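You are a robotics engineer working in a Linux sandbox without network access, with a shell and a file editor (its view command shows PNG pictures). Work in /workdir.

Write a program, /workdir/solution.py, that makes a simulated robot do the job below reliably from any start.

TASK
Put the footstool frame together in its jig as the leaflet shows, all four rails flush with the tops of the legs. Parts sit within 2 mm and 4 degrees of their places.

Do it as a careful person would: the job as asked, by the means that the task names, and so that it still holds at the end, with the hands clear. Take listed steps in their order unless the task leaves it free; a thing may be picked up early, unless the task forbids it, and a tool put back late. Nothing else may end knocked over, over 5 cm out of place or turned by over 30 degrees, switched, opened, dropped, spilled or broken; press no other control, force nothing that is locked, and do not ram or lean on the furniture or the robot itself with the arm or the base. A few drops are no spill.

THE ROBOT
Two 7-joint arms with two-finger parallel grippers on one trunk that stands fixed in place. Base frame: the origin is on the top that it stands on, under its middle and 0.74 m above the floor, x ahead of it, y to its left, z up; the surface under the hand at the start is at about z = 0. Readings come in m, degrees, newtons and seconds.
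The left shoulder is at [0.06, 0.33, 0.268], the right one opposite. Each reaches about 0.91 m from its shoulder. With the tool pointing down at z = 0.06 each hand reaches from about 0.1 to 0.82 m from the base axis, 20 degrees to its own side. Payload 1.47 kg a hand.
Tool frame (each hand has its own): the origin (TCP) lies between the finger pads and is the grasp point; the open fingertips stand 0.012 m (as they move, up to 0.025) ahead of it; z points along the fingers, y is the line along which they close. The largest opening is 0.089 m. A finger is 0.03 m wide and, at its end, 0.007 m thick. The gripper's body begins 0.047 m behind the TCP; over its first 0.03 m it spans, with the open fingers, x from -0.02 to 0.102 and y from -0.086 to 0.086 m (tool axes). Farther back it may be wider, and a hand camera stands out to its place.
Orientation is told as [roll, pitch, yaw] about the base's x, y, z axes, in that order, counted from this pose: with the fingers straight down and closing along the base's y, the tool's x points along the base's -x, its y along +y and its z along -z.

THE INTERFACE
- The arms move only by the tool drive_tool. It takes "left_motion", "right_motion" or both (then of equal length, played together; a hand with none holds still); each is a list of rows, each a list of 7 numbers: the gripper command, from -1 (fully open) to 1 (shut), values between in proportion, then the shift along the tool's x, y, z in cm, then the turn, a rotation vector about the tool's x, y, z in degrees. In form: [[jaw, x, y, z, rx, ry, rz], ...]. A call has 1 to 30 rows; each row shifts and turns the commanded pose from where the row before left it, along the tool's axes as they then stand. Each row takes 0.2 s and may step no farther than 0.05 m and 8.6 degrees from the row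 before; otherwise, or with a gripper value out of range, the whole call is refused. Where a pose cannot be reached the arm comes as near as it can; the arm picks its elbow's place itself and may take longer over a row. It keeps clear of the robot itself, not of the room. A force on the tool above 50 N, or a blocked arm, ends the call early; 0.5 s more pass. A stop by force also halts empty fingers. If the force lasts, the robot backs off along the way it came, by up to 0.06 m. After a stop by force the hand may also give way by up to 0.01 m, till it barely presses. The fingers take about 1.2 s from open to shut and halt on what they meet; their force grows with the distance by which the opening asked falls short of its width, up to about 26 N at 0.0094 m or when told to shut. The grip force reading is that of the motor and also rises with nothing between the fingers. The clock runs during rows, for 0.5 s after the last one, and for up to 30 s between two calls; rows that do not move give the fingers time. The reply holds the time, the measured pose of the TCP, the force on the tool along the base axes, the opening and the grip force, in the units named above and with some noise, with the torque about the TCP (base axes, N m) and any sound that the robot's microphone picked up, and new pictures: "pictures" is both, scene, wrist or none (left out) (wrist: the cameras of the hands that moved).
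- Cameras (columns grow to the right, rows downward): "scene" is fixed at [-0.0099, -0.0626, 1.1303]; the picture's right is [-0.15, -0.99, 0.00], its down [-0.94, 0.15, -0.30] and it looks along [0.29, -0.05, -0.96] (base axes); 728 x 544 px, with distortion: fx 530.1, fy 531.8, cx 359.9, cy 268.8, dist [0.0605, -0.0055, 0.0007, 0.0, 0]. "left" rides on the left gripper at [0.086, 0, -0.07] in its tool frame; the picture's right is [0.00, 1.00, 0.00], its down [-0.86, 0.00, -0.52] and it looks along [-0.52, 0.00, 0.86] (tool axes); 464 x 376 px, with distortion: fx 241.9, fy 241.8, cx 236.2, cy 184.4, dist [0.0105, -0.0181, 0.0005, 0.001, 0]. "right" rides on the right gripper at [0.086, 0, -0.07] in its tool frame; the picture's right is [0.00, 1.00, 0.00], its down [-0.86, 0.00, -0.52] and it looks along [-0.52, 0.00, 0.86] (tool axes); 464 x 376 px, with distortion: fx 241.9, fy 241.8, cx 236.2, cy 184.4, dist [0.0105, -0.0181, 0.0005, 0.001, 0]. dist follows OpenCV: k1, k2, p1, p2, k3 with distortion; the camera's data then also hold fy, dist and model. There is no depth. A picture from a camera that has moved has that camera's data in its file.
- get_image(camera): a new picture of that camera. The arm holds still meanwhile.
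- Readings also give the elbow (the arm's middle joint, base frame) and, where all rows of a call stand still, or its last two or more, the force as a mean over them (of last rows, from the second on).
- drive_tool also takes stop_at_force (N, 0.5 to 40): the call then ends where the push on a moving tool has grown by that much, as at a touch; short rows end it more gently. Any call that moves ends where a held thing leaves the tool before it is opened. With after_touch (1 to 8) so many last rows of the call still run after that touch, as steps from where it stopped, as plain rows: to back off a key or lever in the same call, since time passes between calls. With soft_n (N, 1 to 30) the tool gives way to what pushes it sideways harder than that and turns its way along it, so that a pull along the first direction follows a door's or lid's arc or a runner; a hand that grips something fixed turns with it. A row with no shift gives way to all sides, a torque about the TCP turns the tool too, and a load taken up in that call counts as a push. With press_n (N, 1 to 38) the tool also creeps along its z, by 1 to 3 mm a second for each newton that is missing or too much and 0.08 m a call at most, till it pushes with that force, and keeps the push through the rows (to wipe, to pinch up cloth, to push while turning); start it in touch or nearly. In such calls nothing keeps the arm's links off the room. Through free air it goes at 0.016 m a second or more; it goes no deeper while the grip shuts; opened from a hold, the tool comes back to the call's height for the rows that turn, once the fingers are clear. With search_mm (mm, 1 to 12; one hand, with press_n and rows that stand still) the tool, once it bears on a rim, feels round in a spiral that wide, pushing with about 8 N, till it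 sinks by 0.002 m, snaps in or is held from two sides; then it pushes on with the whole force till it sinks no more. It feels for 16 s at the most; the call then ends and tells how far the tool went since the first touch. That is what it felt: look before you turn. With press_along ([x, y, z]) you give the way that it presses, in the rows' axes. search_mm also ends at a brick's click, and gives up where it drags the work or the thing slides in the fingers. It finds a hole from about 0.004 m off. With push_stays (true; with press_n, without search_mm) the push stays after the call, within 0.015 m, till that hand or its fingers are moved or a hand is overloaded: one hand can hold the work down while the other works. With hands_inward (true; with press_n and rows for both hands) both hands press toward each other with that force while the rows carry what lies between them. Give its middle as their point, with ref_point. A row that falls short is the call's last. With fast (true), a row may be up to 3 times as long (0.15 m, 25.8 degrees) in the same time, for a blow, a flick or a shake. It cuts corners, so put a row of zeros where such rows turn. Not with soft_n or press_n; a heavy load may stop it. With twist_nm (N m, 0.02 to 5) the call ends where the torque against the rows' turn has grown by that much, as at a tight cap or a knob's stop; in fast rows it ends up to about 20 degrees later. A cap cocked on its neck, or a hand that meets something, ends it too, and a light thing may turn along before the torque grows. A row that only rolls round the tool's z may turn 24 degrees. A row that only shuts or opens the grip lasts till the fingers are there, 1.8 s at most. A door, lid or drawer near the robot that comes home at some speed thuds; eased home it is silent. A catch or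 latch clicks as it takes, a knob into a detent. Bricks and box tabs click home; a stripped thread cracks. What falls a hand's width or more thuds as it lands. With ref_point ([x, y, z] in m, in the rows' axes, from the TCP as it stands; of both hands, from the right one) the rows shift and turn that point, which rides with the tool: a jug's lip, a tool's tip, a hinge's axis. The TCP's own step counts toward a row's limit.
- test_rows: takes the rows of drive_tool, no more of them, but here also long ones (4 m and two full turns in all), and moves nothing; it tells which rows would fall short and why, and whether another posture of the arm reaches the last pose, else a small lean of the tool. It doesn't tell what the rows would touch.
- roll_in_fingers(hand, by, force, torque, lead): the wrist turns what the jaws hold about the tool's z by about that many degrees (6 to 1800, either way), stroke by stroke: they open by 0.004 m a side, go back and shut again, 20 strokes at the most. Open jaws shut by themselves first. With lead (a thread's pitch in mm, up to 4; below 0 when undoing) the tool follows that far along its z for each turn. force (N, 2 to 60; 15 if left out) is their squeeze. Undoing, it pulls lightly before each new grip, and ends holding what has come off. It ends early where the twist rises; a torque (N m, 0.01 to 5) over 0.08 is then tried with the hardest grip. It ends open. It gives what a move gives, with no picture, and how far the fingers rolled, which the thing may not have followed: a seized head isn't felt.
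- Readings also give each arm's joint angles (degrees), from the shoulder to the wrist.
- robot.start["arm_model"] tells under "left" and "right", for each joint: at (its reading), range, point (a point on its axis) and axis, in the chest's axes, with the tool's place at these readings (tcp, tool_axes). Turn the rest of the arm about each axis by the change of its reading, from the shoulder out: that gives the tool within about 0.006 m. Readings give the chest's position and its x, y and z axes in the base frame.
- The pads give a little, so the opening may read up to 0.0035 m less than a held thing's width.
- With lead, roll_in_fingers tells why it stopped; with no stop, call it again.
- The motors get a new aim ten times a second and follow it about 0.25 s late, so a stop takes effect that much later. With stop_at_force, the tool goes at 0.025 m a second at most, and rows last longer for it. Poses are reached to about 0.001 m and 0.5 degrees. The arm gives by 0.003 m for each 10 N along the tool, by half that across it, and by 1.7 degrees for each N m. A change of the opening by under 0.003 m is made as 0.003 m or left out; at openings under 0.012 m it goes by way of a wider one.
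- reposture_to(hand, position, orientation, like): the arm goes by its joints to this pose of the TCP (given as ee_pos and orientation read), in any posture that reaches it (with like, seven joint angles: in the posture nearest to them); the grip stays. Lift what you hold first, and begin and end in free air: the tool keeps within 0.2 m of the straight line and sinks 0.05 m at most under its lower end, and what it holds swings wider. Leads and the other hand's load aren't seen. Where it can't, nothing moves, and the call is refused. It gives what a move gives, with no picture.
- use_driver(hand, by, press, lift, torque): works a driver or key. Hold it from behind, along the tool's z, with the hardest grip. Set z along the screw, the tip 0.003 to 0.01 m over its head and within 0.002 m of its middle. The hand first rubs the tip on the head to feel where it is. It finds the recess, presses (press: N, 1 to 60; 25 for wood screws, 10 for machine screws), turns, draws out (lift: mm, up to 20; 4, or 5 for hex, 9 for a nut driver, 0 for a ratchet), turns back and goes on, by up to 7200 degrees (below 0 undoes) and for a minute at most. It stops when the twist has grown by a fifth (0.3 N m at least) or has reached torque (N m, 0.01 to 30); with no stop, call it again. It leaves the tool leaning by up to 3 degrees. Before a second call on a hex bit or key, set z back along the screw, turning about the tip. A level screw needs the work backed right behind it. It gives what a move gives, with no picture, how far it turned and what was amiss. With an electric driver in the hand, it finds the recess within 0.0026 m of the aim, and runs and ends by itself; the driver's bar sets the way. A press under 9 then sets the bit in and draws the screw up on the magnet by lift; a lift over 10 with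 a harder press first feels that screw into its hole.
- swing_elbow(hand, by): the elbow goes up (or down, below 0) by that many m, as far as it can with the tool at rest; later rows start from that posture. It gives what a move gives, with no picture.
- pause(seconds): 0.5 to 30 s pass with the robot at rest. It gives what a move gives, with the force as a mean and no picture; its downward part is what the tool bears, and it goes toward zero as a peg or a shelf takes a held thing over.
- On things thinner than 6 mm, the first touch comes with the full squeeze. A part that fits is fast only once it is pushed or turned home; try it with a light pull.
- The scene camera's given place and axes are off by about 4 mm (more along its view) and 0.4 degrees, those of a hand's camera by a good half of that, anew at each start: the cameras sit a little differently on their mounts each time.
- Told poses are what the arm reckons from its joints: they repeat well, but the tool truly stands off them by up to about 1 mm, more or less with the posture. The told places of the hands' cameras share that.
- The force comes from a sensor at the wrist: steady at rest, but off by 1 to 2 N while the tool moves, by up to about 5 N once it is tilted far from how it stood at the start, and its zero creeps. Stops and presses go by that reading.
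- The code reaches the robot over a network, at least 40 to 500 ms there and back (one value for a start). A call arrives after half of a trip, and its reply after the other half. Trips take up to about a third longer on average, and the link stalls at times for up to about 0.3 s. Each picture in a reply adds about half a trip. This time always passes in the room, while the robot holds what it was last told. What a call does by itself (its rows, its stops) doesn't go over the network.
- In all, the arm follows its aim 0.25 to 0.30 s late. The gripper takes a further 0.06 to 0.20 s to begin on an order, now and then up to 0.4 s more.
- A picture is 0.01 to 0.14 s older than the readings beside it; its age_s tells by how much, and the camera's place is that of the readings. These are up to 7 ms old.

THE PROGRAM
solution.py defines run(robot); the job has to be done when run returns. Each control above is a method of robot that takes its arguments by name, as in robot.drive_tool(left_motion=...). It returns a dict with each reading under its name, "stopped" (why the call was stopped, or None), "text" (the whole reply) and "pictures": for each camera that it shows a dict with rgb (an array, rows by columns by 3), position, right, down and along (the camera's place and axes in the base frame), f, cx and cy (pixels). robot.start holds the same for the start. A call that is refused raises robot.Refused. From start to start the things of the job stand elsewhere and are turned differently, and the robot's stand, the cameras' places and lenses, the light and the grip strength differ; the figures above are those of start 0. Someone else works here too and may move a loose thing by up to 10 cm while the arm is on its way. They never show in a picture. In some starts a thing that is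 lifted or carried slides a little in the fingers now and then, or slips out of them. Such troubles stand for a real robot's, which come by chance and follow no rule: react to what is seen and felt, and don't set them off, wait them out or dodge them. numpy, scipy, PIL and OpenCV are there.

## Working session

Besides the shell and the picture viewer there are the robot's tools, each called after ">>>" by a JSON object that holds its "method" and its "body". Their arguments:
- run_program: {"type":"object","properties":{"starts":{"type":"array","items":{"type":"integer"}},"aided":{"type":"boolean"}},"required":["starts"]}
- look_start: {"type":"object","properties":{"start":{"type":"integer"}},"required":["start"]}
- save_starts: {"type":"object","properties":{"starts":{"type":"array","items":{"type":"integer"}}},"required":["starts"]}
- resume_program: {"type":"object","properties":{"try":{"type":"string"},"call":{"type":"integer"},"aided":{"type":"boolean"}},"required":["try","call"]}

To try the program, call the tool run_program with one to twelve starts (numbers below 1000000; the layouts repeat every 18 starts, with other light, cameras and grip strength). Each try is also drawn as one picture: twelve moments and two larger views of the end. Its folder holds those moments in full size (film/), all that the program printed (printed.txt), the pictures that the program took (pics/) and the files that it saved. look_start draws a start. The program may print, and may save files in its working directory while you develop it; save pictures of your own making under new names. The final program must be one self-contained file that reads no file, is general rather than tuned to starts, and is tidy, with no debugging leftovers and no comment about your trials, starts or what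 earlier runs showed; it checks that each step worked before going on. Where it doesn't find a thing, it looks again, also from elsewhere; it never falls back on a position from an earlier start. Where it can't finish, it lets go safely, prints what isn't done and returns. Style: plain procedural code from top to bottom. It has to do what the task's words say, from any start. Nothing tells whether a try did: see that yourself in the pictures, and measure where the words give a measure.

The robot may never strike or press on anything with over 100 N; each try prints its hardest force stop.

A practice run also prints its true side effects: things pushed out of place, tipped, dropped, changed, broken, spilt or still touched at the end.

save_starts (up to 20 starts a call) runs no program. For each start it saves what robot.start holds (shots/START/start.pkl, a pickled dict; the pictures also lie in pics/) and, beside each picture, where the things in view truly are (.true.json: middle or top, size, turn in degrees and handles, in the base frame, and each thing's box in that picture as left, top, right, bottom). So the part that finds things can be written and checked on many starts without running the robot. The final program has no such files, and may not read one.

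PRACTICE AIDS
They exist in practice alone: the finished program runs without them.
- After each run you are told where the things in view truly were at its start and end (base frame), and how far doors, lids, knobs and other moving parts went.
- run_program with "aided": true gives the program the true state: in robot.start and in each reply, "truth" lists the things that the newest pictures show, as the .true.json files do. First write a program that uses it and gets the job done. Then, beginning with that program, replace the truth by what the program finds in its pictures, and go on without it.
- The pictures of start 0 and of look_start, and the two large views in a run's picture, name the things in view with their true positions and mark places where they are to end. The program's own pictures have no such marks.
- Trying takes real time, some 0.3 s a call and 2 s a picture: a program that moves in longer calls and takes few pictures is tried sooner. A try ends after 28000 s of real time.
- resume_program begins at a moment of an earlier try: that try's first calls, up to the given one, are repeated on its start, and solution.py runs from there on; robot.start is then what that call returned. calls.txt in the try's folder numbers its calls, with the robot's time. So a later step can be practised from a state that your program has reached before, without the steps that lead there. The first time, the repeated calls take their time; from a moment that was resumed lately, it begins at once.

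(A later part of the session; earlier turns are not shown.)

```bash
cd /workdir && ls && cat src/1_base.py
```

```text
kin.py
kin0.py
lib0.py
mont.py
pics
runs
s1.py
s2.py
s3.py
s4.py
shots
solution.py
src
start0
study.py
t1.py
tmp
"""Assemble the footstool frame: legs into the jig, then the long rails, then the short rails.

Lengths are in metres, poses are 4x4 matrices in the base frame. Everything is found with the
hand cameras by fitting the edges of box models to the pictures.
"""
import itertools

import cv2
import numpy as np
from scipy.spatial.transform import Rotation

HANDS = ("left", "right")
X, Y, Z = np.eye(3)

LEG_WIDTH, LEG_HEIGHT, SLOT = 0.040, 0.150, 0.0131
RAIL_THICK, RAIL_HEIGHT = 0.012, 0.036
RAIL_LENGTH = {"long": 0.274, "short": 0.214}
NOTCH_AT = {"long": 0.105, "short": 0.075}
JIG_TOP, POCKET_FLOOR, POCKET = 0.025, 0.011, 0.0412
FRAME_TOP = POCKET_FLOOR + LEG_HEIGHT
COUNT = {"leg": 4, "long": 2, "short": 2}


# ---------------------------------------------------------------- poses and shapes

def shift(x=0.0, y=0.0, z=0.0):
    pose = np.eye(4)
    pose[:3, 3] = x, y, z
    return pose


def turn(axis, degrees):
    pose = np.eye(4)
    pose[:3, :3] = Rotation.from_rotvec(np.asarray(axis) * degrees, degrees=True).as_matrix()
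    return pose


def inv(pose):
    return np.linalg.inv(pose)


def moved(pose, points):
    """The points in the parent frame of a pose, or of each pose of a stack."""
    return points @ np.swapaxes(pose[..., :3, :3], -1, -2) + pose[..., None, :3, 3]


def raised(pose, by):
    return shift(z=by) @ pose


def heading(pose):
    return np.degrees(np.arctan2(pose[1, 0], pose[0, 0]))


def rotation_between(a, b):
    """Rotation vector in degrees from pose a to pose b, in the axes of a."""
    return Rotation.from_matrix(a[:3, :3].T @ b[:3, :3]).as_rotvec(degrees=True)


def apart(a, b):
    """Distance and angle in degrees between two poses."""
    return np.linalg.norm(a[:3, 3] - b[:3, 3]), np.linalg.norm(rotation_between(a, b))


def between(a, b, step, degrees):
    """Evenly spaced poses after a, up to and including b."""
    distance, angle = apart(a, b)
    count = max(1, int(np.ceil(max(distance / step, angle / degrees) - 1e-6)))
    share = np.arange(1, count + 1)[:, None] / count
    poses = np.tile(np.eye(4), (count, 1, 1))
    poses[:, :3, :3] = a[:3, :3] @ Rotation.from_rotvec(share * rotation_between(a, b), degrees=True).as_matrix()
    poses[:, :3, 3] = a[:3, 3] + share * (b[:3, 3] - a[:3, 3])
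    return poses


DOWN = turn(Y, 180)


def box(xs, ys, zs):
    return np.sort(np.array([xs, ys, zs], float).T, axis=0)


def inside(boxes, points):
    points = points[..., None, :]
    return ((points > boxes[:, 0]) & (points < boxes[:, 1])).all(-1).any(-1)


def skin(boxes, spacing):
    """Points on the surface of a union of boxes."""
    points = []
    for low, high in boxes:
        axes = [np.linspace(a, b, int(np.ceil((b - a) / spacing)) + 1) for a, b in zip(low, high)]
        points.append(np.stack(np.meshgrid(*axes), -1).reshape(-1, 3))
    points = np.vstack(points)
    return points[~inside(boxes + [[[1e-5], [-1e-5]]], points)]


def make_shape(boxes, spacing):
    """A union of boxes with sample points along its edges."""
    boxes = np.array(boxes)
    cuts = [np.unique(boxes[:, :, k].round(6)) for k in range(3)]
    points, tangents, outwards, edges = [], [], [], []
    for k in range(3):
        u, v = (k + 1) % 3, (k + 2) % 3
        corners = np.array([a * np.eye(3)[u] + b * np.eye(3)[v] for a in (-1, 1) for b in (-1, 1)])
        for (start, end), a, b in itertools.product(zip(cuts[k], cuts[k][1:]), cuts[u], cuts[v]):
            middle = np.zeros(3)
            middle[[k, u, v]] = (start + end) / 2, a, b
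            filled = inside(boxes, middle + 1e-4 * corners)
            if filled.sum() in (1, 3):
                count = max(4, int((end - start) / spacing))
                for along in np.linspace(start + 0.002, end - 0.002, count):
                    middle[k] = along
                    points.append(middle.copy())
                    tangents.append(np.eye(3)[k])
                    outwards.append(-corners[filled].sum(0))
                    edges.append((k, a, b))
    bounds = np.array([boxes[:, 0].min(0), boxes[:, 1].max(0)])
    return {"boxes": boxes, "bounds": bounds, "points": np.array(points), "tangents": np.array(tangents),
            "outwards": np.array(outwards), "edge": np.unique(edges, axis=0, return_inverse=True)[1].ravel()}


def leg_shape():
    side, top = LEG_WIDTH / 2, LEG_HEIGHT / 2
    prongs = [box((a * SLOT / 2, a * side), (b * SLOT / 2, b * side), (-top, top)) for a in (-1, 1) for b in (-1, 1)]
    return make_shape([box((-side, side), (-side, side), (-top, top - RAIL_HEIGHT))] + prongs, 0.005)


def rail_shape(kind):
    """A rail as it sits in the frame: long ones with the notches up, short ones with them down."""
    end, notch, top = RAIL_LENGTH[kind] / 2, NOTCH_AT[kind], RAIL_HEIGHT / 2
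    thick = (-RAIL_THICK / 2, RAIL_THICK / 2)
    spine = box((-end, end), thick, (0, -top if kind == "long" else top))
    spans = [(-end, -notch - SLOT / 2), (SLOT / 2 - notch, notch - SLOT / 2), (notch + SLOT / 2, end)]
    return make_shape([spine] + [box(span, thick, (-top, top)) for span in spans], 0.005)


def jig_shape():
    def strips(end, pocket):
        return [(-end, -pocket - POCKET / 2), (POCKET / 2 - pocket, pocket - POCKET / 2), (pocket + POCKET / 2, end)]
    xs, ys = (-0.12, 0.12), (-0.15, 0.15)
    boxes = [box(xs, ys, (0, POCKET_FLOOR))]
    boxes += [box(strip, ys, (0, JIG_TOP)) for strip in strips(0.12, NOTCH_AT["short"])]
    boxes += [box(xs, strip, (0, JIG_TOP)) for strip in strips(0.15, NOTCH_AT["long"])]
    return make_shape(boxes, 0.005)


SHAPES = {"leg": leg_shape(), "long": rail_shape("long"), "short": rail_shape("short"), "jig": jig_shape(),
          "leaflet": make_shape([box((0, 0.003), (-0.21, 0.21), (0, 0.305))], 0.01)}
LEAFLET_LEAN = 30
LEAFLET_FOOT = box((0, 0.19), (-0.21, 0.21), (0, 0.004))


def fingertip(opening):
    """How far the fingertips stand ahead of the TCP."""
    return np.sqrt(0.055 ** 2 - (opening / 2 - 0.0095) ** 2) - 0.030


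def finger_boxes(opening):
    tip, pad = fingertip(opening), opening / 2
    sections = [(0.015, 0.0, 0.007, 0.0, 0.009), (0.015, 0.0, 0.013, 0.009, 0.045),
                (0.019, -0.001, 0.022, 0.045, 0.058), (0.019, -0.006, 0.046, 0.058, 0.095)]
    return np.array([box((-half, half), (side * (pad + near), side * (pad + far)), (tip - low, tip - high))
                     for side in (-1, 1) for half, near, far, low, high in sections])


PALM = np.array([box((-0.030, 0.030), (-0.052, 0.052), (-0.080, -0.047)),
                 box((-0.055, 0.045), (-0.055, 0.055), (-0.150, -0.080)),
                 box((0.040, 0.104), (-0.015, 0.015), (-0.125, -0.052))])
```

```bash
cd /workdir && cat src/2_arm.py && cat src/t_survey.py
```

```text
# ---------------------------------------------------------------- kinematics

def arm_model(start, hand):
    """Joint axes and tool pose of an arm with all joints at zero."""
    model, chest = start["arm_model"][hand], shift(*start["chest position"])
    back, points, axes = np.eye(4), [], []
    for angle, point, axis in zip(model["at"], np.array(model["point"]), np.array(model["axis"])):
        axis = axis / np.linalg.norm(axis)
        points.append(moved(chest @ back, point[None])[0])
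        axes.append(back[:3, :3] @ axis)
        back = back @ shift(*point) @ turn(axis, -angle) @ shift(*-point)
    tool = shift(*model["tcp"])
    tool[:3, :3] = Rotation.from_matrix(np.transpose(model["tool_axes"])).as_matrix()
    return {"points": np.array(points), "axes": np.array(axes), "tool": chest @ back @ tool,
            "limits": np.radians(model["range"]) + np.radians([5, -5])}


def forward(arm, joints):
    """Tool poses, joint points and joint axes for a stack of joint vectors."""
    link = np.tile(np.eye(4), (len(joints), 1, 1))
    points, axes = [], []
    for angle, point, axis in zip(joints.T[:, :, None, None], arm["points"], arm["axes"]):
        points.append(link[:, :3, :3] @ point + link[:, :3, 3])
        axes.append(link[:, :3, :3] @ axis)
        cross = np.cross(np.eye(3), axis)
        step = np.zeros_like(link)
        step[:, :3, :3] = np.eye(3) + np.sin(angle) * cross + (1 - np.cos(angle)) * (cross @ cross)
        step[:, :3, 3] = point - step[:, :3, :3] @ point
        step[:, 3, 3] = 1
        link = link @ step
    return link @ arm["tool"], np.stack(points, 1), np.stack(axes, 1)


def postures(arm, poses, seeds=None):
    """Elbow-up joint angles for a stack of tool poses, and which of the poses they reach."""
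    poses = np.array(poses)
    if seeds is None:
        wrist = poses[:, :3, 3] - 0.2 * poses[:, :3, 2] - arm["points"][0]
        seeds = np.tile([0.0, -0.2, 0.0, 2.1, 0.0, 1.2, 0.0], (len(poses), 1))
        seeds[:, 0] = np.arctan2(wrist[:, 1], wrist[:, 0]) * np.sign(arm["axes"][0, 2])
        seeds[:, 6] = 0.0
        tool, _, axes = forward(arm, seeds)
        twist = Rotation.from_matrix(poses[:, :3, :3] @ np.swapaxes(tool[:, :3, :3], 1, 2)).as_rotvec()
        seeds[:, 6] = (twist * axes[:, 6]).sum(1)
    joints = np.array(seeds, float)
    ease = np.array([1, 1, 0.05, 1, 1, 1, 1])
    for _ in range(40):
        tool, points, axes = forward(arm, joints)
        twist = Rotation.from_matrix(poses[:, :3, :3] @ np.swapaxes(tool[:, :3, :3], 1, 2)).as_rotvec()
        error = np.hstack([poses[:, :3, 3] - tool[:, :3, 3], 0.3 * twist])
        reached = np.abs(error).max(1) < 3e-4
        if reached.all():
            break
        slopes = np.concatenate([np.cross(axes, tool[:, None, :3, 3] - points), 0.3 * axes], 2) * ease[:, None]
        step = ease * (slopes @ np.linalg.solve(np.swapaxes(slopes, 1, 2) @ slopes + 1e-4 * np.eye(6),
                                                error[..., None]))[..., 0]
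        step /= np.maximum(1, np.abs(step).max(1, keepdims=True) / 0.3)
        joints = np.clip(joints + step, *arm["limits"].T)
    return joints, reached


def arm_balls(arm, joints):
    """Centres of the balls that cover an arm from its foot to its hand, for a stack of joint vectors."""
    tool, points, axes = forward(arm, joints)
    shoulder, upper, elbow, wrist, flange = (points[:, k] for k in (0, 2, 3, 5, 6))
    tip, ahead, beside, camera = (tool[:, :3, k] for k in (3, 2, 1, 0))
    sticks = [(shoulder * [1, 1, 0.1], shoulder, 6), (shoulder - 0.07 * axes[:, 1], shoulder + 0.07 * axes[:, 1], 4),
              (shoulder, upper, 6), (elbow - 0.06 * axes[:, 3], elbow + 0.06 * axes[:, 3], 3),
              (elbow, wrist - 0.1 * axes[:, 4] * np.sign(arm["axes"][4, 2]), 6),
              (wrist - 0.05 * axes[:, 5], wrist + 0.05 * axes[:, 5], 3), (flange - 0.09 * ahead, flange, 3),
              (tip - 0.09 * ahead - 0.03 * beside, tip - 0.09 * ahead + 0.03 * beside, 2),
              (tip - 0.09 * ahead + 0.06 * camera, tip - 0.025 * ahead, 2)]
    return np.concatenate([np.linspace(a, b, count, axis=1) for a, b, count in sticks], 1)


BALL = 0.052
BASE_BALLS, LINK_BALLS = slice(0, 10), slice(10, -4)


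# ---------------------------------------------------------------- clearance

def distance_to_box(points, bounds):
    over = np.maximum(bounds[0] - points, points - bounds[1])
    return np.linalg.norm(np.maximum(over, 0), axis=-1) + np.minimum(over.max(-1), 0)


def obstacles(job, skip=()):
    """Pose and bounds of everything on the table except the parts to skip."""
    found = [(np.eye(4), box((-0.12, 0.09), (-0.04, 0.04), (0.06, 0.12))),
             (np.eye(4), box((-0.05, 0.05), (-0.05, 0.05), (0.0, 0.07))),
             (shift(z=0.1) @ turn(Y, -10), box((-0.08, 0.025), (-0.04, 0.04), (0.0, 0.9)))]
    found += [(shift(*arm["points"][0, :2]), box((-0.1, 0.06), (-0.06, 0.06), (0, 0.012)))
              for arm in job["arms"].values()]
    if job["jig"] is None:
        return found + [(np.eye(4), box((0.2, 1.0), (-1.0, 1.0), (0.0, 0.22)))]
    found.append((job["jig"], SHAPES["jig"]["bounds"]))
    if job["leaflet"] is None:
        found.append((job["jig"], box((0.22, 0.5), (-0.4, 0.4), (0.0, 0.27))))
    else:
        found.append((job["leaflet"], SHAPES["leaflet"]["bounds"]))
        found.append((job["leaflet"] @ turn(Y, -LEAFLET_LEAN), LEAFLET_FOOT))
    return found + [(part["pose"], SHAPES[part["kind"]]["bounds"]) for part in job["parts"]
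                    if part["state"] != "held" and not any(part is other for other in skip)]


def hand_points(opening):
    fingers = finger_boxes(opening)
    return np.vstack([skin(fingers[[0, 1, 4, 5]], 0.008), skin(fingers[[2, 3, 6, 7]], 0.014), skin(PALM, 0.025)])


def load_points(kind, grip):
    return moved(grip, skin(SHAPES[kind]["bounds"][None], 0.012))


def room_for_points(job, hand, poses, points, skip=(), floor=True):
    """For each tool pose, the least distance from points riding on the tool to the things around."""
    cloud = moved(np.array(poses), points)
    room = cloud[..., 2].min(1) + (0.004 if floor else 1.0)
    centre, radius = cloud.mean(1), np.linalg.norm(points - points.mean(0), axis=1).max()
    for pose, bounds in obstacles(job, skip):
        near = distance_to_box(moved(inv(pose), centre), bounds) < radius + 0.05
        if near.any():
            room[near] = np.minimum(room[near], distance_to_box(moved(inv(pose), cloud[near]), bounds).min(1))
    other = other_hand(hand)
    for ball in arm_balls(job["arms"][other], joints_of(job, other)[None])[0]:
        near = np.linalg.norm(centre - ball, axis=1) < radius + 0.15
        if near.any():
            room[near] = np.minimum(room[near], np.linalg.norm(cloud[near] - ball, axis=2).min(1) - BALL)
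    return room


def room_for_arm(job, hand, joints, points):
    """For each joint vector, the least room around the links, and between the tool's points and the arm's base."""
    arm, other = job["arms"][hand], other_hand(hand)
    balls = arm_balls(arm, joints)
    links = balls[:, LINK_BALLS]
    room = links[..., 2].min(1) - BALL
    for pose, bounds in obstacles(job):
        room = np.minimum(room, distance_to_box(moved(inv(pose), links), bounds).min(1) - BALL)
    others = arm_balls(job["arms"][other], joints_of(job, other)[None])[0]
    room = np.minimum(room, np.linalg.norm(links[:, :, None] - others, axis=3).min((1, 2)) - 2 * BALL - 0.01)
    cloud = moved(forward(arm, joints)[0], points[::3])
    own = np.linalg.norm(cloud[:, :, None] - balls[:, None, BASE_BALLS], axis=3).min((1, 2)) - BALL
    return np.minimum(room, own)


def riders(job, hand):
    """Points of the hand as it is now, and of what it holds."""
    points = hand_points(max(opening_of(job, hand), 0.01))
    load = job["load"][hand]
    return points if load is None else np.vstack([points, load_points(load["kind"], load["grip"])])


def polyline(poses, step=0.015, degrees=6):
    return np.concatenate([[poses[0]]] + [between(a, b, step, degrees) for a, b in zip(poses, poses[1:])])


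def plan_route(job, hand, goal):
    """Waypoints to the goal: up as little as needed, across, and down. None if there is no clear way."""
    arm, start, points = job["arms"][hand], job["aim"][hand], riders(job, hand)
    skip = [job["load"][hand]]
    end_room = room_for_points(job, hand, [start, goal], points, skip)
    low = max(start[2, 3], goal[2, 3])
    for level in low + np.array([0.0, 0.03, 0.06, 0.1, 0.14, 0.19, 0.25, 0.32]):
        ends = [raised(start, level - start[2, 3]), raised(goal, level - goal[2, 3])]
        joints, reached = postures(arm, ends)
        if not reached.all():
            continue
        count = int(np.abs(joints[1] - joints[0]).max() / 0.35) + 2
        swing = list(forward(arm, np.linspace(joints[0], joints[1], count))[0][1:-1])
        straight = np.array(swing).reshape(-1, 4, 4).copy()
        straight[:, :3, 3] = np.linspace(ends[0][:3, 3], ends[1][:3, 3], count)[1:-1]
        for middle in (list(straight), swing):
            across = [ends[0]] + middle + [ends[1]]
            path = polyline([start] + across + [goal])
            from_ends = np.linalg.norm(path[:, None, :2, 3] - [start[:2, 3], goal[:2, 3]], axis=2)
            wanted = np.minimum(0.02, (np.minimum(end_room, 0.02) * 0.6 - 0.001 + 0.3 * from_ends).min(1))
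            if (room_for_points(job, hand, path, points, skip) < wanted).any():
                continue
            sparse = path[::2]
            along, reached = postures(arm, sparse)
            if reached.all() and np.abs(np.diff(along, axis=0)).max(initial=0) < 0.8 \
                    and room_for_arm(job, hand, along, points).min() > 0.004:
                return across + [goal]
    return None


# ---------------------------------------------------------------- moving

def other_hand(hand):
    return HANDS[hand == "left"]


def tool_of(job, hand):
    pose = shift(*job["reading"][hand + "_ee_pos"])
    pose[:3, :3] = Rotation.from_euler("xyz", job["reading"][hand + "_orientation"], degrees=True).as_matrix()
    return pose @ DOWN


def joints_of(job, hand):
    return np.radians(job["reading"][hand + "_joint angles"])


def opening_of(job, hand):
    return job["reading"][hand + "_gripper_width"]


def force_of(job, hand):
    return np.array(job["reading"][hand + "_wrist_force"])


def rows_through(start, poses, jaw):
    rows = []
    for a, b in zip([start] + list(poses), poses):
        rows.append([float(value) for value in (jaw, *100 * (inv(a) @ b)[:3, 3], *rotation_between(a, b))])
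    return rows


def take_reading(job, hand, reply, aim):
    """Keep a reply and the commanded pose; returns whether the hand arrived there."""
    job["reading"] = reply
    distance, angle = apart(tool_of(job, hand), aim)
    arrived = not reply["stopped"] and distance < 0.004 and angle < 1.5
    job["aim"][hand] = aim if arrived else tool_of(job, hand)
    return arrived


def drive(job, hand, waypoints, step=0.04, degrees=7.0, **options):
    """Move the tool through the waypoints; returns whether it arrived."""
    poses = [job["aim"][hand]]
    for waypoint in waypoints:
        if waypoint is waypoints[-1] or max(np.divide(apart(poses[-1], waypoint), (1e-4, 0.05))) > 1:
            poses += list(between(poses[-1], waypoint, step, degrees))
    for first in range(1, len(poses), 30):
        chunk = poses[first:first + 30]
        rows = rows_through(job["aim"][hand], chunk, job["jaw"][hand])
        reply = job["robot"].drive_tool(**{hand + "_motion": rows}, **options)
        if not take_reading(job, hand, reply, chunk[-1]):
            return False
    return True


def in_reach(job, hand, waypoints):
    """Ask the robot whether it can follow the waypoints from where it stands."""
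    poses = polyline([job["aim"][hand]] + list(waypoints), 0.5, 90)[1:]
    rows = rows_through(job["aim"][hand], poses, job["jaw"][hand])
    try:
        return all("short" not in job["robot"].test_rows(**{hand + "_motion": rows[:30]})["text"] for _ in [0])
    except job["robot"].Refused:
        return False


def set_jaw(job, hand, opening):
    """Open the fingers to a width; an opening of zero grips."""
    job["jaw"][hand] = float(np.clip(1 - 2 * opening / 0.0888, -1, 1))
    job["reading"] = job["robot"].drive_tool(**{hand + "_motion": [[job["jaw"][hand], 0, 0, 0, 0, 0, 0]]})


def reposture(job, hand, goal):
    """Go by the joints to the elbow-up posture for a pose; both ends must be high in free air."""
    joints, reached = postures(job["arms"][hand], [goal])
    if not reached[0]:
        return False
    orientation = Rotation.from_matrix((goal @ DOWN)[:3, :3]).as_euler("xyz", degrees=True)
    try:
        reply = job["robot"].reposture_to(hand=hand, position=goal[:3, 3].tolist(), orientation=orientation.tolist(),
                                          like=np.degrees(joints[0]).tolist())
    except job["robot"].Refused:
        return False
    return take_reading(job, hand, reply, goal)


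def travel(job, hand, goal):
    """Go to a pose clear of everything known; returns whether the hand arrived."""
    route = plan_route(job, hand, goal)
    if route is None or not in_reach(job, hand, route):
        return False
    return drive(job, hand, route, step=0.04 if job["load"][hand] is None else 0.03)


def pose_by_base(job, hand, swing, radius, height, twist=0.0, lean=0.0):
    """A tool pose told from the arm's own base; swing is toward the other arm, twist 0 has the camera outermost."""
    base = job["arms"][hand]["points"][0]
    inward = -np.sign(base[1])
    return (shift(*base[:2]) @ turn(Z, inward * swing) @ shift(radius, 0, height) @ turn(Z, 180 + inward * twist)
            @ turn(Y, lean) @ DOWN)
import pickle
SURVEY=[(-40,0.30,0.42,0,15),(0,0.36,0.42,0,15),(35,0.36,0.42,0,15),(72,0.30,0.42,0,15),(55,0.34,0.40,115,5),(-5,0.36,0.40,-100,5),(25,0.30,0.40,100,5)]
def run(robot):
    job={'robot':robot,'reading':robot.start,'arms':{h:arm_model(robot.start,h) for h in HANDS},'jig':None,'leaflet':None,'parts':[],'load':{h:None for h in HANDS},'jaw':{h:-1.0 for h in HANDS}}
    job['aim']={h:tool_of(job,h) for h in HANDS}
    log=[]
    for h in HANDS:
        drive(job,h,[raised(job['aim'][h],0.42-job['aim'][h][2,3])])
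    for h in HANDS:
        print(h,'park',reposture(job,h,pose_by_base(job,h,-30,0.27,0.42)),job['reading'][h+'_joint angles'])
    for h in HANDS:
        for s in SURVEY:
            g=pose_by_base(job,h,*s);ok=travel(job,h,g)
            print(h,s,ok,job['reading']['t'],job['reading'][h+'_joint angles'],np.degrees(postures(job['arms'][h],[g])[0][0]).round(0))
            log.append((h,robot.get_image(camera=h)['pictures'][h],tool_of(job,h),opening_of(job,h)))
        travel(job,h,pose_by_base(job,h,-30,0.27,0.42))
    pickle.dump(log,open('log.pkl','wb'))
```

```bash
cd /workdir && cat src/1_base.py src/2_arm.py src/t_survey.py > solution.py && cat study.py && cat mont.py && ls runs
```

```text
import numpy as np,cv2,pickle,json,glob
from scipy.spatial.transform import Rotation as Rot
from scipy.optimize import least_squares
np.set_printoptions(precision=3,suppress=True,linewidth=160)
def solid(cuts,occ):
    occ=np.pad(np.array(occ,int),1);E=[]
    for a in range(3):
        b,c=(a+1)%3,(a+2)%3;o=occ.transpose(a,b,c)
        for i in range(len(cuts[a])-1):
            for j in range(len(cuts[b])):
                for k in range(len(cuts[c])):
                    if o[i+1,j:j+2,k:k+2].sum() in (1,3):
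                        p=np.zeros(3);p[b]=cuts[b][j];p[c]=cuts[c][k];q=p.copy();p[a]=cuts[a][i];q[a]=cuts[a][i+1];E.append((p,q))
    B=[([cuts[a][i[a]-1] for a in range(3)],[cuts[a][i[a]] for a in range(3)]) for i in np.argwhere(occ)]
    return np.array(E),np.array(B)
def jig(d):
    W,L,cx,cy,pw,top,fl=d
    o=np.ones((5,5,2));o[1::2,1::2,1]=0
    return solid([[-W/2,-cx-pw/2,-cx+pw/2,cx-pw/2,cx+pw/2,W/2],[-L/2,-cy-pw/2,-cy+pw/2,cy-pw/2,cy+pw/2,L/2],[0,fl,top]],o)
def leg(d):
    w,s,h,dep=d
    o=np.ones((3,3,2));o[1,:,1]=0;o[:,1,1]=0
    return solid([[-w/2,-s/2,s/2,w/2]]*2+[[0,h-dep,h]],o)
def rail(d,up=1):
    L,t,h,c,n,dep=d
    o=np.ones((5,1,2));o[1::2,0,up]=0
    return solid([[-L/2,-c-n/2,-c+n/2,c-n/2,c+n/2,L/2],[-t/2,t/2],[0,h-dep if up else dep,h]],o)
def proj(pic,X,off):
    R=np.array([pic['right'],pic['down'],pic['along']]).T;R=Rot.from_matrix(R).as_matrix()
    c=np.array(pic['position'])+R@off[:3];R=R@Rot.from_rotvec(off[3:6]).as_matrix()
    Y=(X-c)@R;x=Y[:,0]/Y[:,2];y=Y[:,1]/Y[:,2];r=x*x+y*y;k=pic['dist'];g=1+k[0]*r+k[1]*r*r
    s=1+(off[6] if len(off)>6 else 0)
    return np.c_[s*pic['f']*(x*g+2*k[2]*x*y+k[3]*(r+2*x*x))+pic['cx'],s*pic['fy']*(y*g+k[2]*(r+2*y*y)+2*k[3]*x*y)+pic['cy']],c,r
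def place(X,p): return X@Rot.from_euler('z',p[2]).as_matrix().T+[p[0],p[1],0]
def study(model,d0,dsig,poses,views,rng=(5,3,2,1.5),out=None,vsig=0.0004,fsig=1e-5):
    nd=len(d0);npo=len(poses);nv=len(views)
    x0=np.r_[d0,np.ravel(poses),np.zeros(7),np.zeros(6*nv)]
    sig=np.r_[dsig,np.full(3*npo,0.1),[0.003]*3,[0.004]*3,fsig,np.tile([vsig]*3+[0.0008]*3,nv)]
    x=x0.copy();o=nd+3*npo
    def pts(x,v,k,ei,t,E): 
        off=x[o:o+7].copy();off[:6]+=x[o+7+6*v:o+13+6*v]
        return proj(views[v],place(E[ei,0]*(1-t[:,None])+E[ei,1]*t[:,None],x[nd+3*k:nd+3*k+3]),off)
    for R in rng:
        E,B=model(x[:nd]);obs=[]
        ln=np.linalg.norm(E[:,1]-E[:,0],axis=1);n=np.maximum(2,(ln/0.003).astype(int))
        ei0=np.repeat(np.arange(len(E)),n);t0=np.concatenate([(np.arange(m)+1)/(m+1) for m in n])
        for v,pic in enumerate(views):
          im=cv2.GaussianBlur(pic['rgb'].astype(np.float32),(0,0),0.6)
          for k in range(npo):
            u,c,r=pts(x,v,k,ei0,t0,E);u2=pts(x,v,k,ei0,t0+0.01,E)[0]
            X=E[ei0,0]*(1-t0[:,None])+E[ei0,1]*t0[:,None];p=x[nd+3*k:nd+3*k+3]
            cl=(c-[p[0],p[1],0])@Rot.from_euler('z',p[2]).as_matrix();D=cl-X
            a=(B[None,:,0]+2e-5-X[:,None])/D[:,None];b=(B[None,:,1]-2e-5-X[:,None])/D[:,None]
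            hid=((np.minimum(a,b).max(2)<np.maximum(a,b).min(2))&(np.maximum(a,b).min(2)>0)).any(1)
            ok=~hid&(r<2)&(u[:,0]>6)&(u[:,0]<457)&(u[:,1]>6)&((u[:,1]<212)|((abs(u[:,0]-232)<80)&(u[:,1]<355)))&(X[:,2]>0.001)
            if model is jig: ok&=X[:,2]>x[5]-1e-5
            if ok.sum()<5: continue
            u=u[ok];T=u2[ok]-u;T/=np.linalg.norm(T,axis=1)[:,None];N=T[:,::-1]*[1,-1]
            s=np.arange(-R-1,R+1.01,0.25);pr=0
            for w in (-1,0,1):
                g=(u[:,None]+s[None,:,None]*N[:,None]+w*T[:,None]).astype(np.float32)
                pr=pr+cv2.remap(im,g[...,0],g[...,1],cv2.INTER_CUBIC)
            G=np.linalg.norm(pr[:,4:]-pr[:,:-4],axis=2)/3;s=s[2:-2]
            if model is jig:
                Xo=X[ok];d=(E[ei0,1]-E[ei0,0])[ok];d/=np.linalg.norm(d,axis=1)[:,None];side=np.cross(d,[0,0,1.]);Q=Xo+side*0.001-[0,0,0.0005]
                ins=((Q[:,None]>=B[None,:,0])&(Q[:,None]<=B[None,:,1])).all(2).any(1);side[~ins]*=-1
                off=x[o:o+7].copy();off[:6]+=x[o+7+6*v:o+13+6*v]
                sg=np.sign(((proj(pic,place(Xo+side*0.001,p),off)[0]-u)*N).sum(1))
                G=G*((pr[:,4:]-pr[:,:-4]).sum(2)*sg[:,None]>0)
            j=G[:,1:-1].argmax(1)+1;i=np.arange(len(j));good=(G[i,j]>6)&(G[i,j]>=G[i,j-1])&(G[i,j]>=G[i,j+1])
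            dd=s[j]+0.125*(G[i,j-1]-G[i,j+1])/(G[i,j-1]-2*G[i,j]+G[i,j+1]-1e-9)
            obs.append((v,k,ei0[ok][good],t0[ok][good],(u+dd[:,None]*N)[good],N[good]))
        def res(x):
            E=model(x[:nd])[0]
            return np.concatenate([((pts(x,v,k,ei,t,E)[0]-u)*N).sum(1) for v,k,ei,t,u,N in obs])
        for it in range(4):
            r=res(x);J=np.array([(res(x+1e-6*e)-r)/1e-6 for e in np.eye(len(x))]).T
            w=1/(1+(r/(0.15*R))**2)**2/0.5**2
            H=J.T@(J*w[:,None])+np.diag(1/sig**2)
            x=x-np.linalg.solve(H,J.T@(w*r)+(x-x0)/sig**2)
    sd=np.sqrt(np.diag(np.linalg.inv(H)))
    print('dims',x[:nd]*1000,'+-',sd[:nd]*1000);print('poses',x[nd:o].reshape(-1,3)*[1000,1000,57.3]);print('cam',x[o:o+7]*([1000]*3+[57.3]*3+[100]),'+-',sd[o:o+7]*([1000]*3+[57.3]*3+[100]));print('views',x[o+7:].reshape(-1,6)*([1000]*3+[57.3]*3));print('med res',np.median(abs(r)),len(r))
    if out:
        ims=[cv2.resize(p['rgb'][...,::-1],None,fx=2,fy=2,interpolation=cv2.INTER_CUBIC) for p in views]
        for v,k,ei,t,u,N in obs:
            for q in pts(x,v,k,ei,t,E)[0]: cv2.circle(ims[v],tuple(((q+0.5)*2-0.5).round().astype(int)),1,(0,0,255),-1)
        cv2.imwrite(out,np.vstack([np.hstack(ims[:2]),np.hstack(ims[-2:])]))
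    return x
import sys,cv2,numpy as np
def mont(files,out,cols=3,s=1.0):
    ims=[]
    for f in files:
        im=cv2.imread(f)
        im=cv2.resize(im,None,fx=s,fy=s,interpolation=cv2.INTER_CUBIC)
        cv2.putText(im,'/'.join(f.split('/')[-3::2]),(5,15),0,0.5,(0,255,255),1); ims.append(im)
    H=max(i.shape[0] for i in ims);W=max(i.shape[1] for i in ims)
    rows=-(-len(ims)//cols)
    M=np.zeros((rows*H,cols*W,3),np.uint8)
    for k,im in enumerate(ims): M[k//cols*H:k//cols*H+im.shape[0],k%cols*W:k%cols*W+im.shape[1]]=im
    cv2.imwrite(out,M)
if __name__=='__main__':
    mont(sys.argv[4:],sys.argv[1],int(sys.argv[2]),float(sys.argv[3]))
002_start0
004_start0
005_start0
```

>>> {"method": "run_program", "body": {"starts": [1]}}

```text
start 1: the program ran to its end; ended at 93 s after 54 calls; force stops 0; side effects: none; picture: runs/006_start1/film.png
truly, at the start (base frame, m): slotted leg middle [0.237, 0.264, 0.075], turned 79.0 degrees; slotted leg middle [0.346, 0.295, 0.075], turned -44.0 degrees; slotted leg middle [0.171, 0.297, 0.075], turned 35.0 degrees; slotted leg middle [0.344, 0.223, 0.075], turned 42.0 degrees; long oak rail middle [0.291, -0.182, 0.018], turned -3.0 degrees; short walnut rail middle [0.203, -0.464, 0.018], turned 28.0 degrees; long oak rail middle [0.47, -0.278, 0.018], turned 171.0 degrees; short walnut rail middle [0.288, -0.344, 0.018], turned 3.0 degrees; footstool leaflet middle [0.585, 0.058, 0.133], turned -86.0 degrees
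truly, at the end (base frame, m): slotted leg middle [0.237, 0.264, 0.075], turned 79.0 degrees; slotted leg middle [0.346, 0.295, 0.075], turned -44.0 degrees; slotted leg middle [0.171, 0.297, 0.075], turned 35.0 degrees; slotted leg middle [0.344, 0.223, 0.075], turned 42.0 degrees; long oak rail middle [0.291, -0.182, 0.018], turned -3.0 degrees; short walnut rail middle [0.203, -0.464, 0.018], turned 28.0 degrees; long oak rail middle [0.47, -0.278, 0.018], turned 171.0 degrees; short walnut rail middle [0.288, -0.344, 0.018], turned 3.0 degrees
left park True [-28.8, -36.4, -0.8, 117.1, -0.3, 99.1, 0.4]
right park True [-31.0, -36.3, 0.5, 117.1, 0.4, 99.3, -0.6]
left (-40, 0.3, 0.42, 0, 15) True 11.8 [-32.9, -44.1, -4.1, 126.0, -3.7, 83.2, 3.6] [-40. -44.  -0. 126.   0.  83.  -0.]
left (0, 0.36, 0.42, 0, 15) True 14.5 [-14.0, -33.4, 9.3, 119.5, 6.6, 78.7, -6.0] [ -0. -33.  -0. 120.   0.  78.  -0.]
left (35, 0.36, 0.42, 0, 15) True 17.1 [2.0, -36.6, 20.9, 119.5, 16.2, 80.5, -14.8] [ 35. -33.  -0. 120.   0.  78.  -0.]
left (72, 0.3, 0.42, 0, 15) True 19.7 [22.4, -52.3, 24.0, 124.6, 26.7, 91.2, -28.4] [ 72. -44.  -0. 126.   0.  83.  -0.]
left (55, 0.34, 0.4, 115, 5) True 24.7 [42.2, -23.1, 7.2, 110.5, 7.0, 94.9, -120.8] [  52.  -23.   -0.  111.    4.   95. -118.]
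left (-5, 0.36, 0.4, -100, 5) True 36.4 [-31.2, -22.1, 22.3, 108.5, 3.3, 92.6, 94.7] [ -2. -20.   0. 109.  -5.  93. 103.]
left (25, 0.3, 0.4, 100, 5) True 45.0 [24.0, -31.4, -2.1, 117.3, 3.7, 95.1, -102.6] [  21.  -31.   -0.  117.    5.   95. -104.]
right (-40, 0.3, 0.42, 0, 15) True 53.1 [-34.9, -44.1, -2.6, 126.2, -2.8, 82.9, 2.8] [-40. -44.   0. 126.  -0.  83.   0.]
right (0, 0.36, 0.42, 0, 15) True 55.7 [-15.9, -33.6, 10.4, 119.7, 7.6, 78.6, -7.0] [  0. -33.   0. 120.   0.  78.   0.]
right (35, 0.36, 0.42, 0, 15) True 58.2 [0.3, -36.7, 22.0, 119.0, 16.9, 80.9, -15.8] [ 35. -33.   0. 120.   0.  78.   0.]
right (72, 0.3, 0.42, 0, 15) True 60.8 [20.2, -53.0, 24.8, 124.4, 27.9, 91.9, -29.8] [ 72. -44.   0. 126.  -0.  83.   0.]
right (55, 0.34, 0.4, 115, 5) True 65.8 [40.9, -23.1, 8.0, 110.5, 7.5, 95.1, -121.5] [  52.  -23.   -0.  111.    4.   95. -118.]
right (-5, 0.36, 0.4, -100, 5) True 77.4 [-34.5, -22.8, 24.7, 108.7, 4.4, 92.6, 93.5] [ -2. -20.   0. 109.  -5.  93. 103.]
right (25, 0.3, 0.4, 100, 5) True 86.1 [22.8, -31.4, -1.3, 117.2, 4.2, 95.1, -102.8] [  21.  -31.   -0.  117.    5.   95. -104.]
```

```bash
cd /workdir && ls runs/006_start1 runs/006_start1/pics | head -50; python mont.py tmp/m.png 4 1.0 $(ls runs/006_start1/pics/*_left.png runs/006_start1/pics/*_right.png | sort | tail -14)
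```

```text
runs/006_start1:
calls.txt
film
film.png
log.pkl
pics
printed.txt
solution.py

runs/006_start1/pics:
000_left.json
000_left.png
000_right.json
000_right.png
000_scene.json
000_scene.png
009_left.json
009_left.png
012_left.json
012_left.png
016_left.json
016_left.png
019_left.json
019_left.png
023_left.json
023_left.png
028_left.json
028_left.png
033_left.json
033_left.png
039_right.json
039_right.png
042_right.json
042_right.png
046_right.json
046_right.png
049_right.json
049_right.png
053_right.json
053_right.png
058_right.json
058_right.png
063_right.json
063_right.png
```

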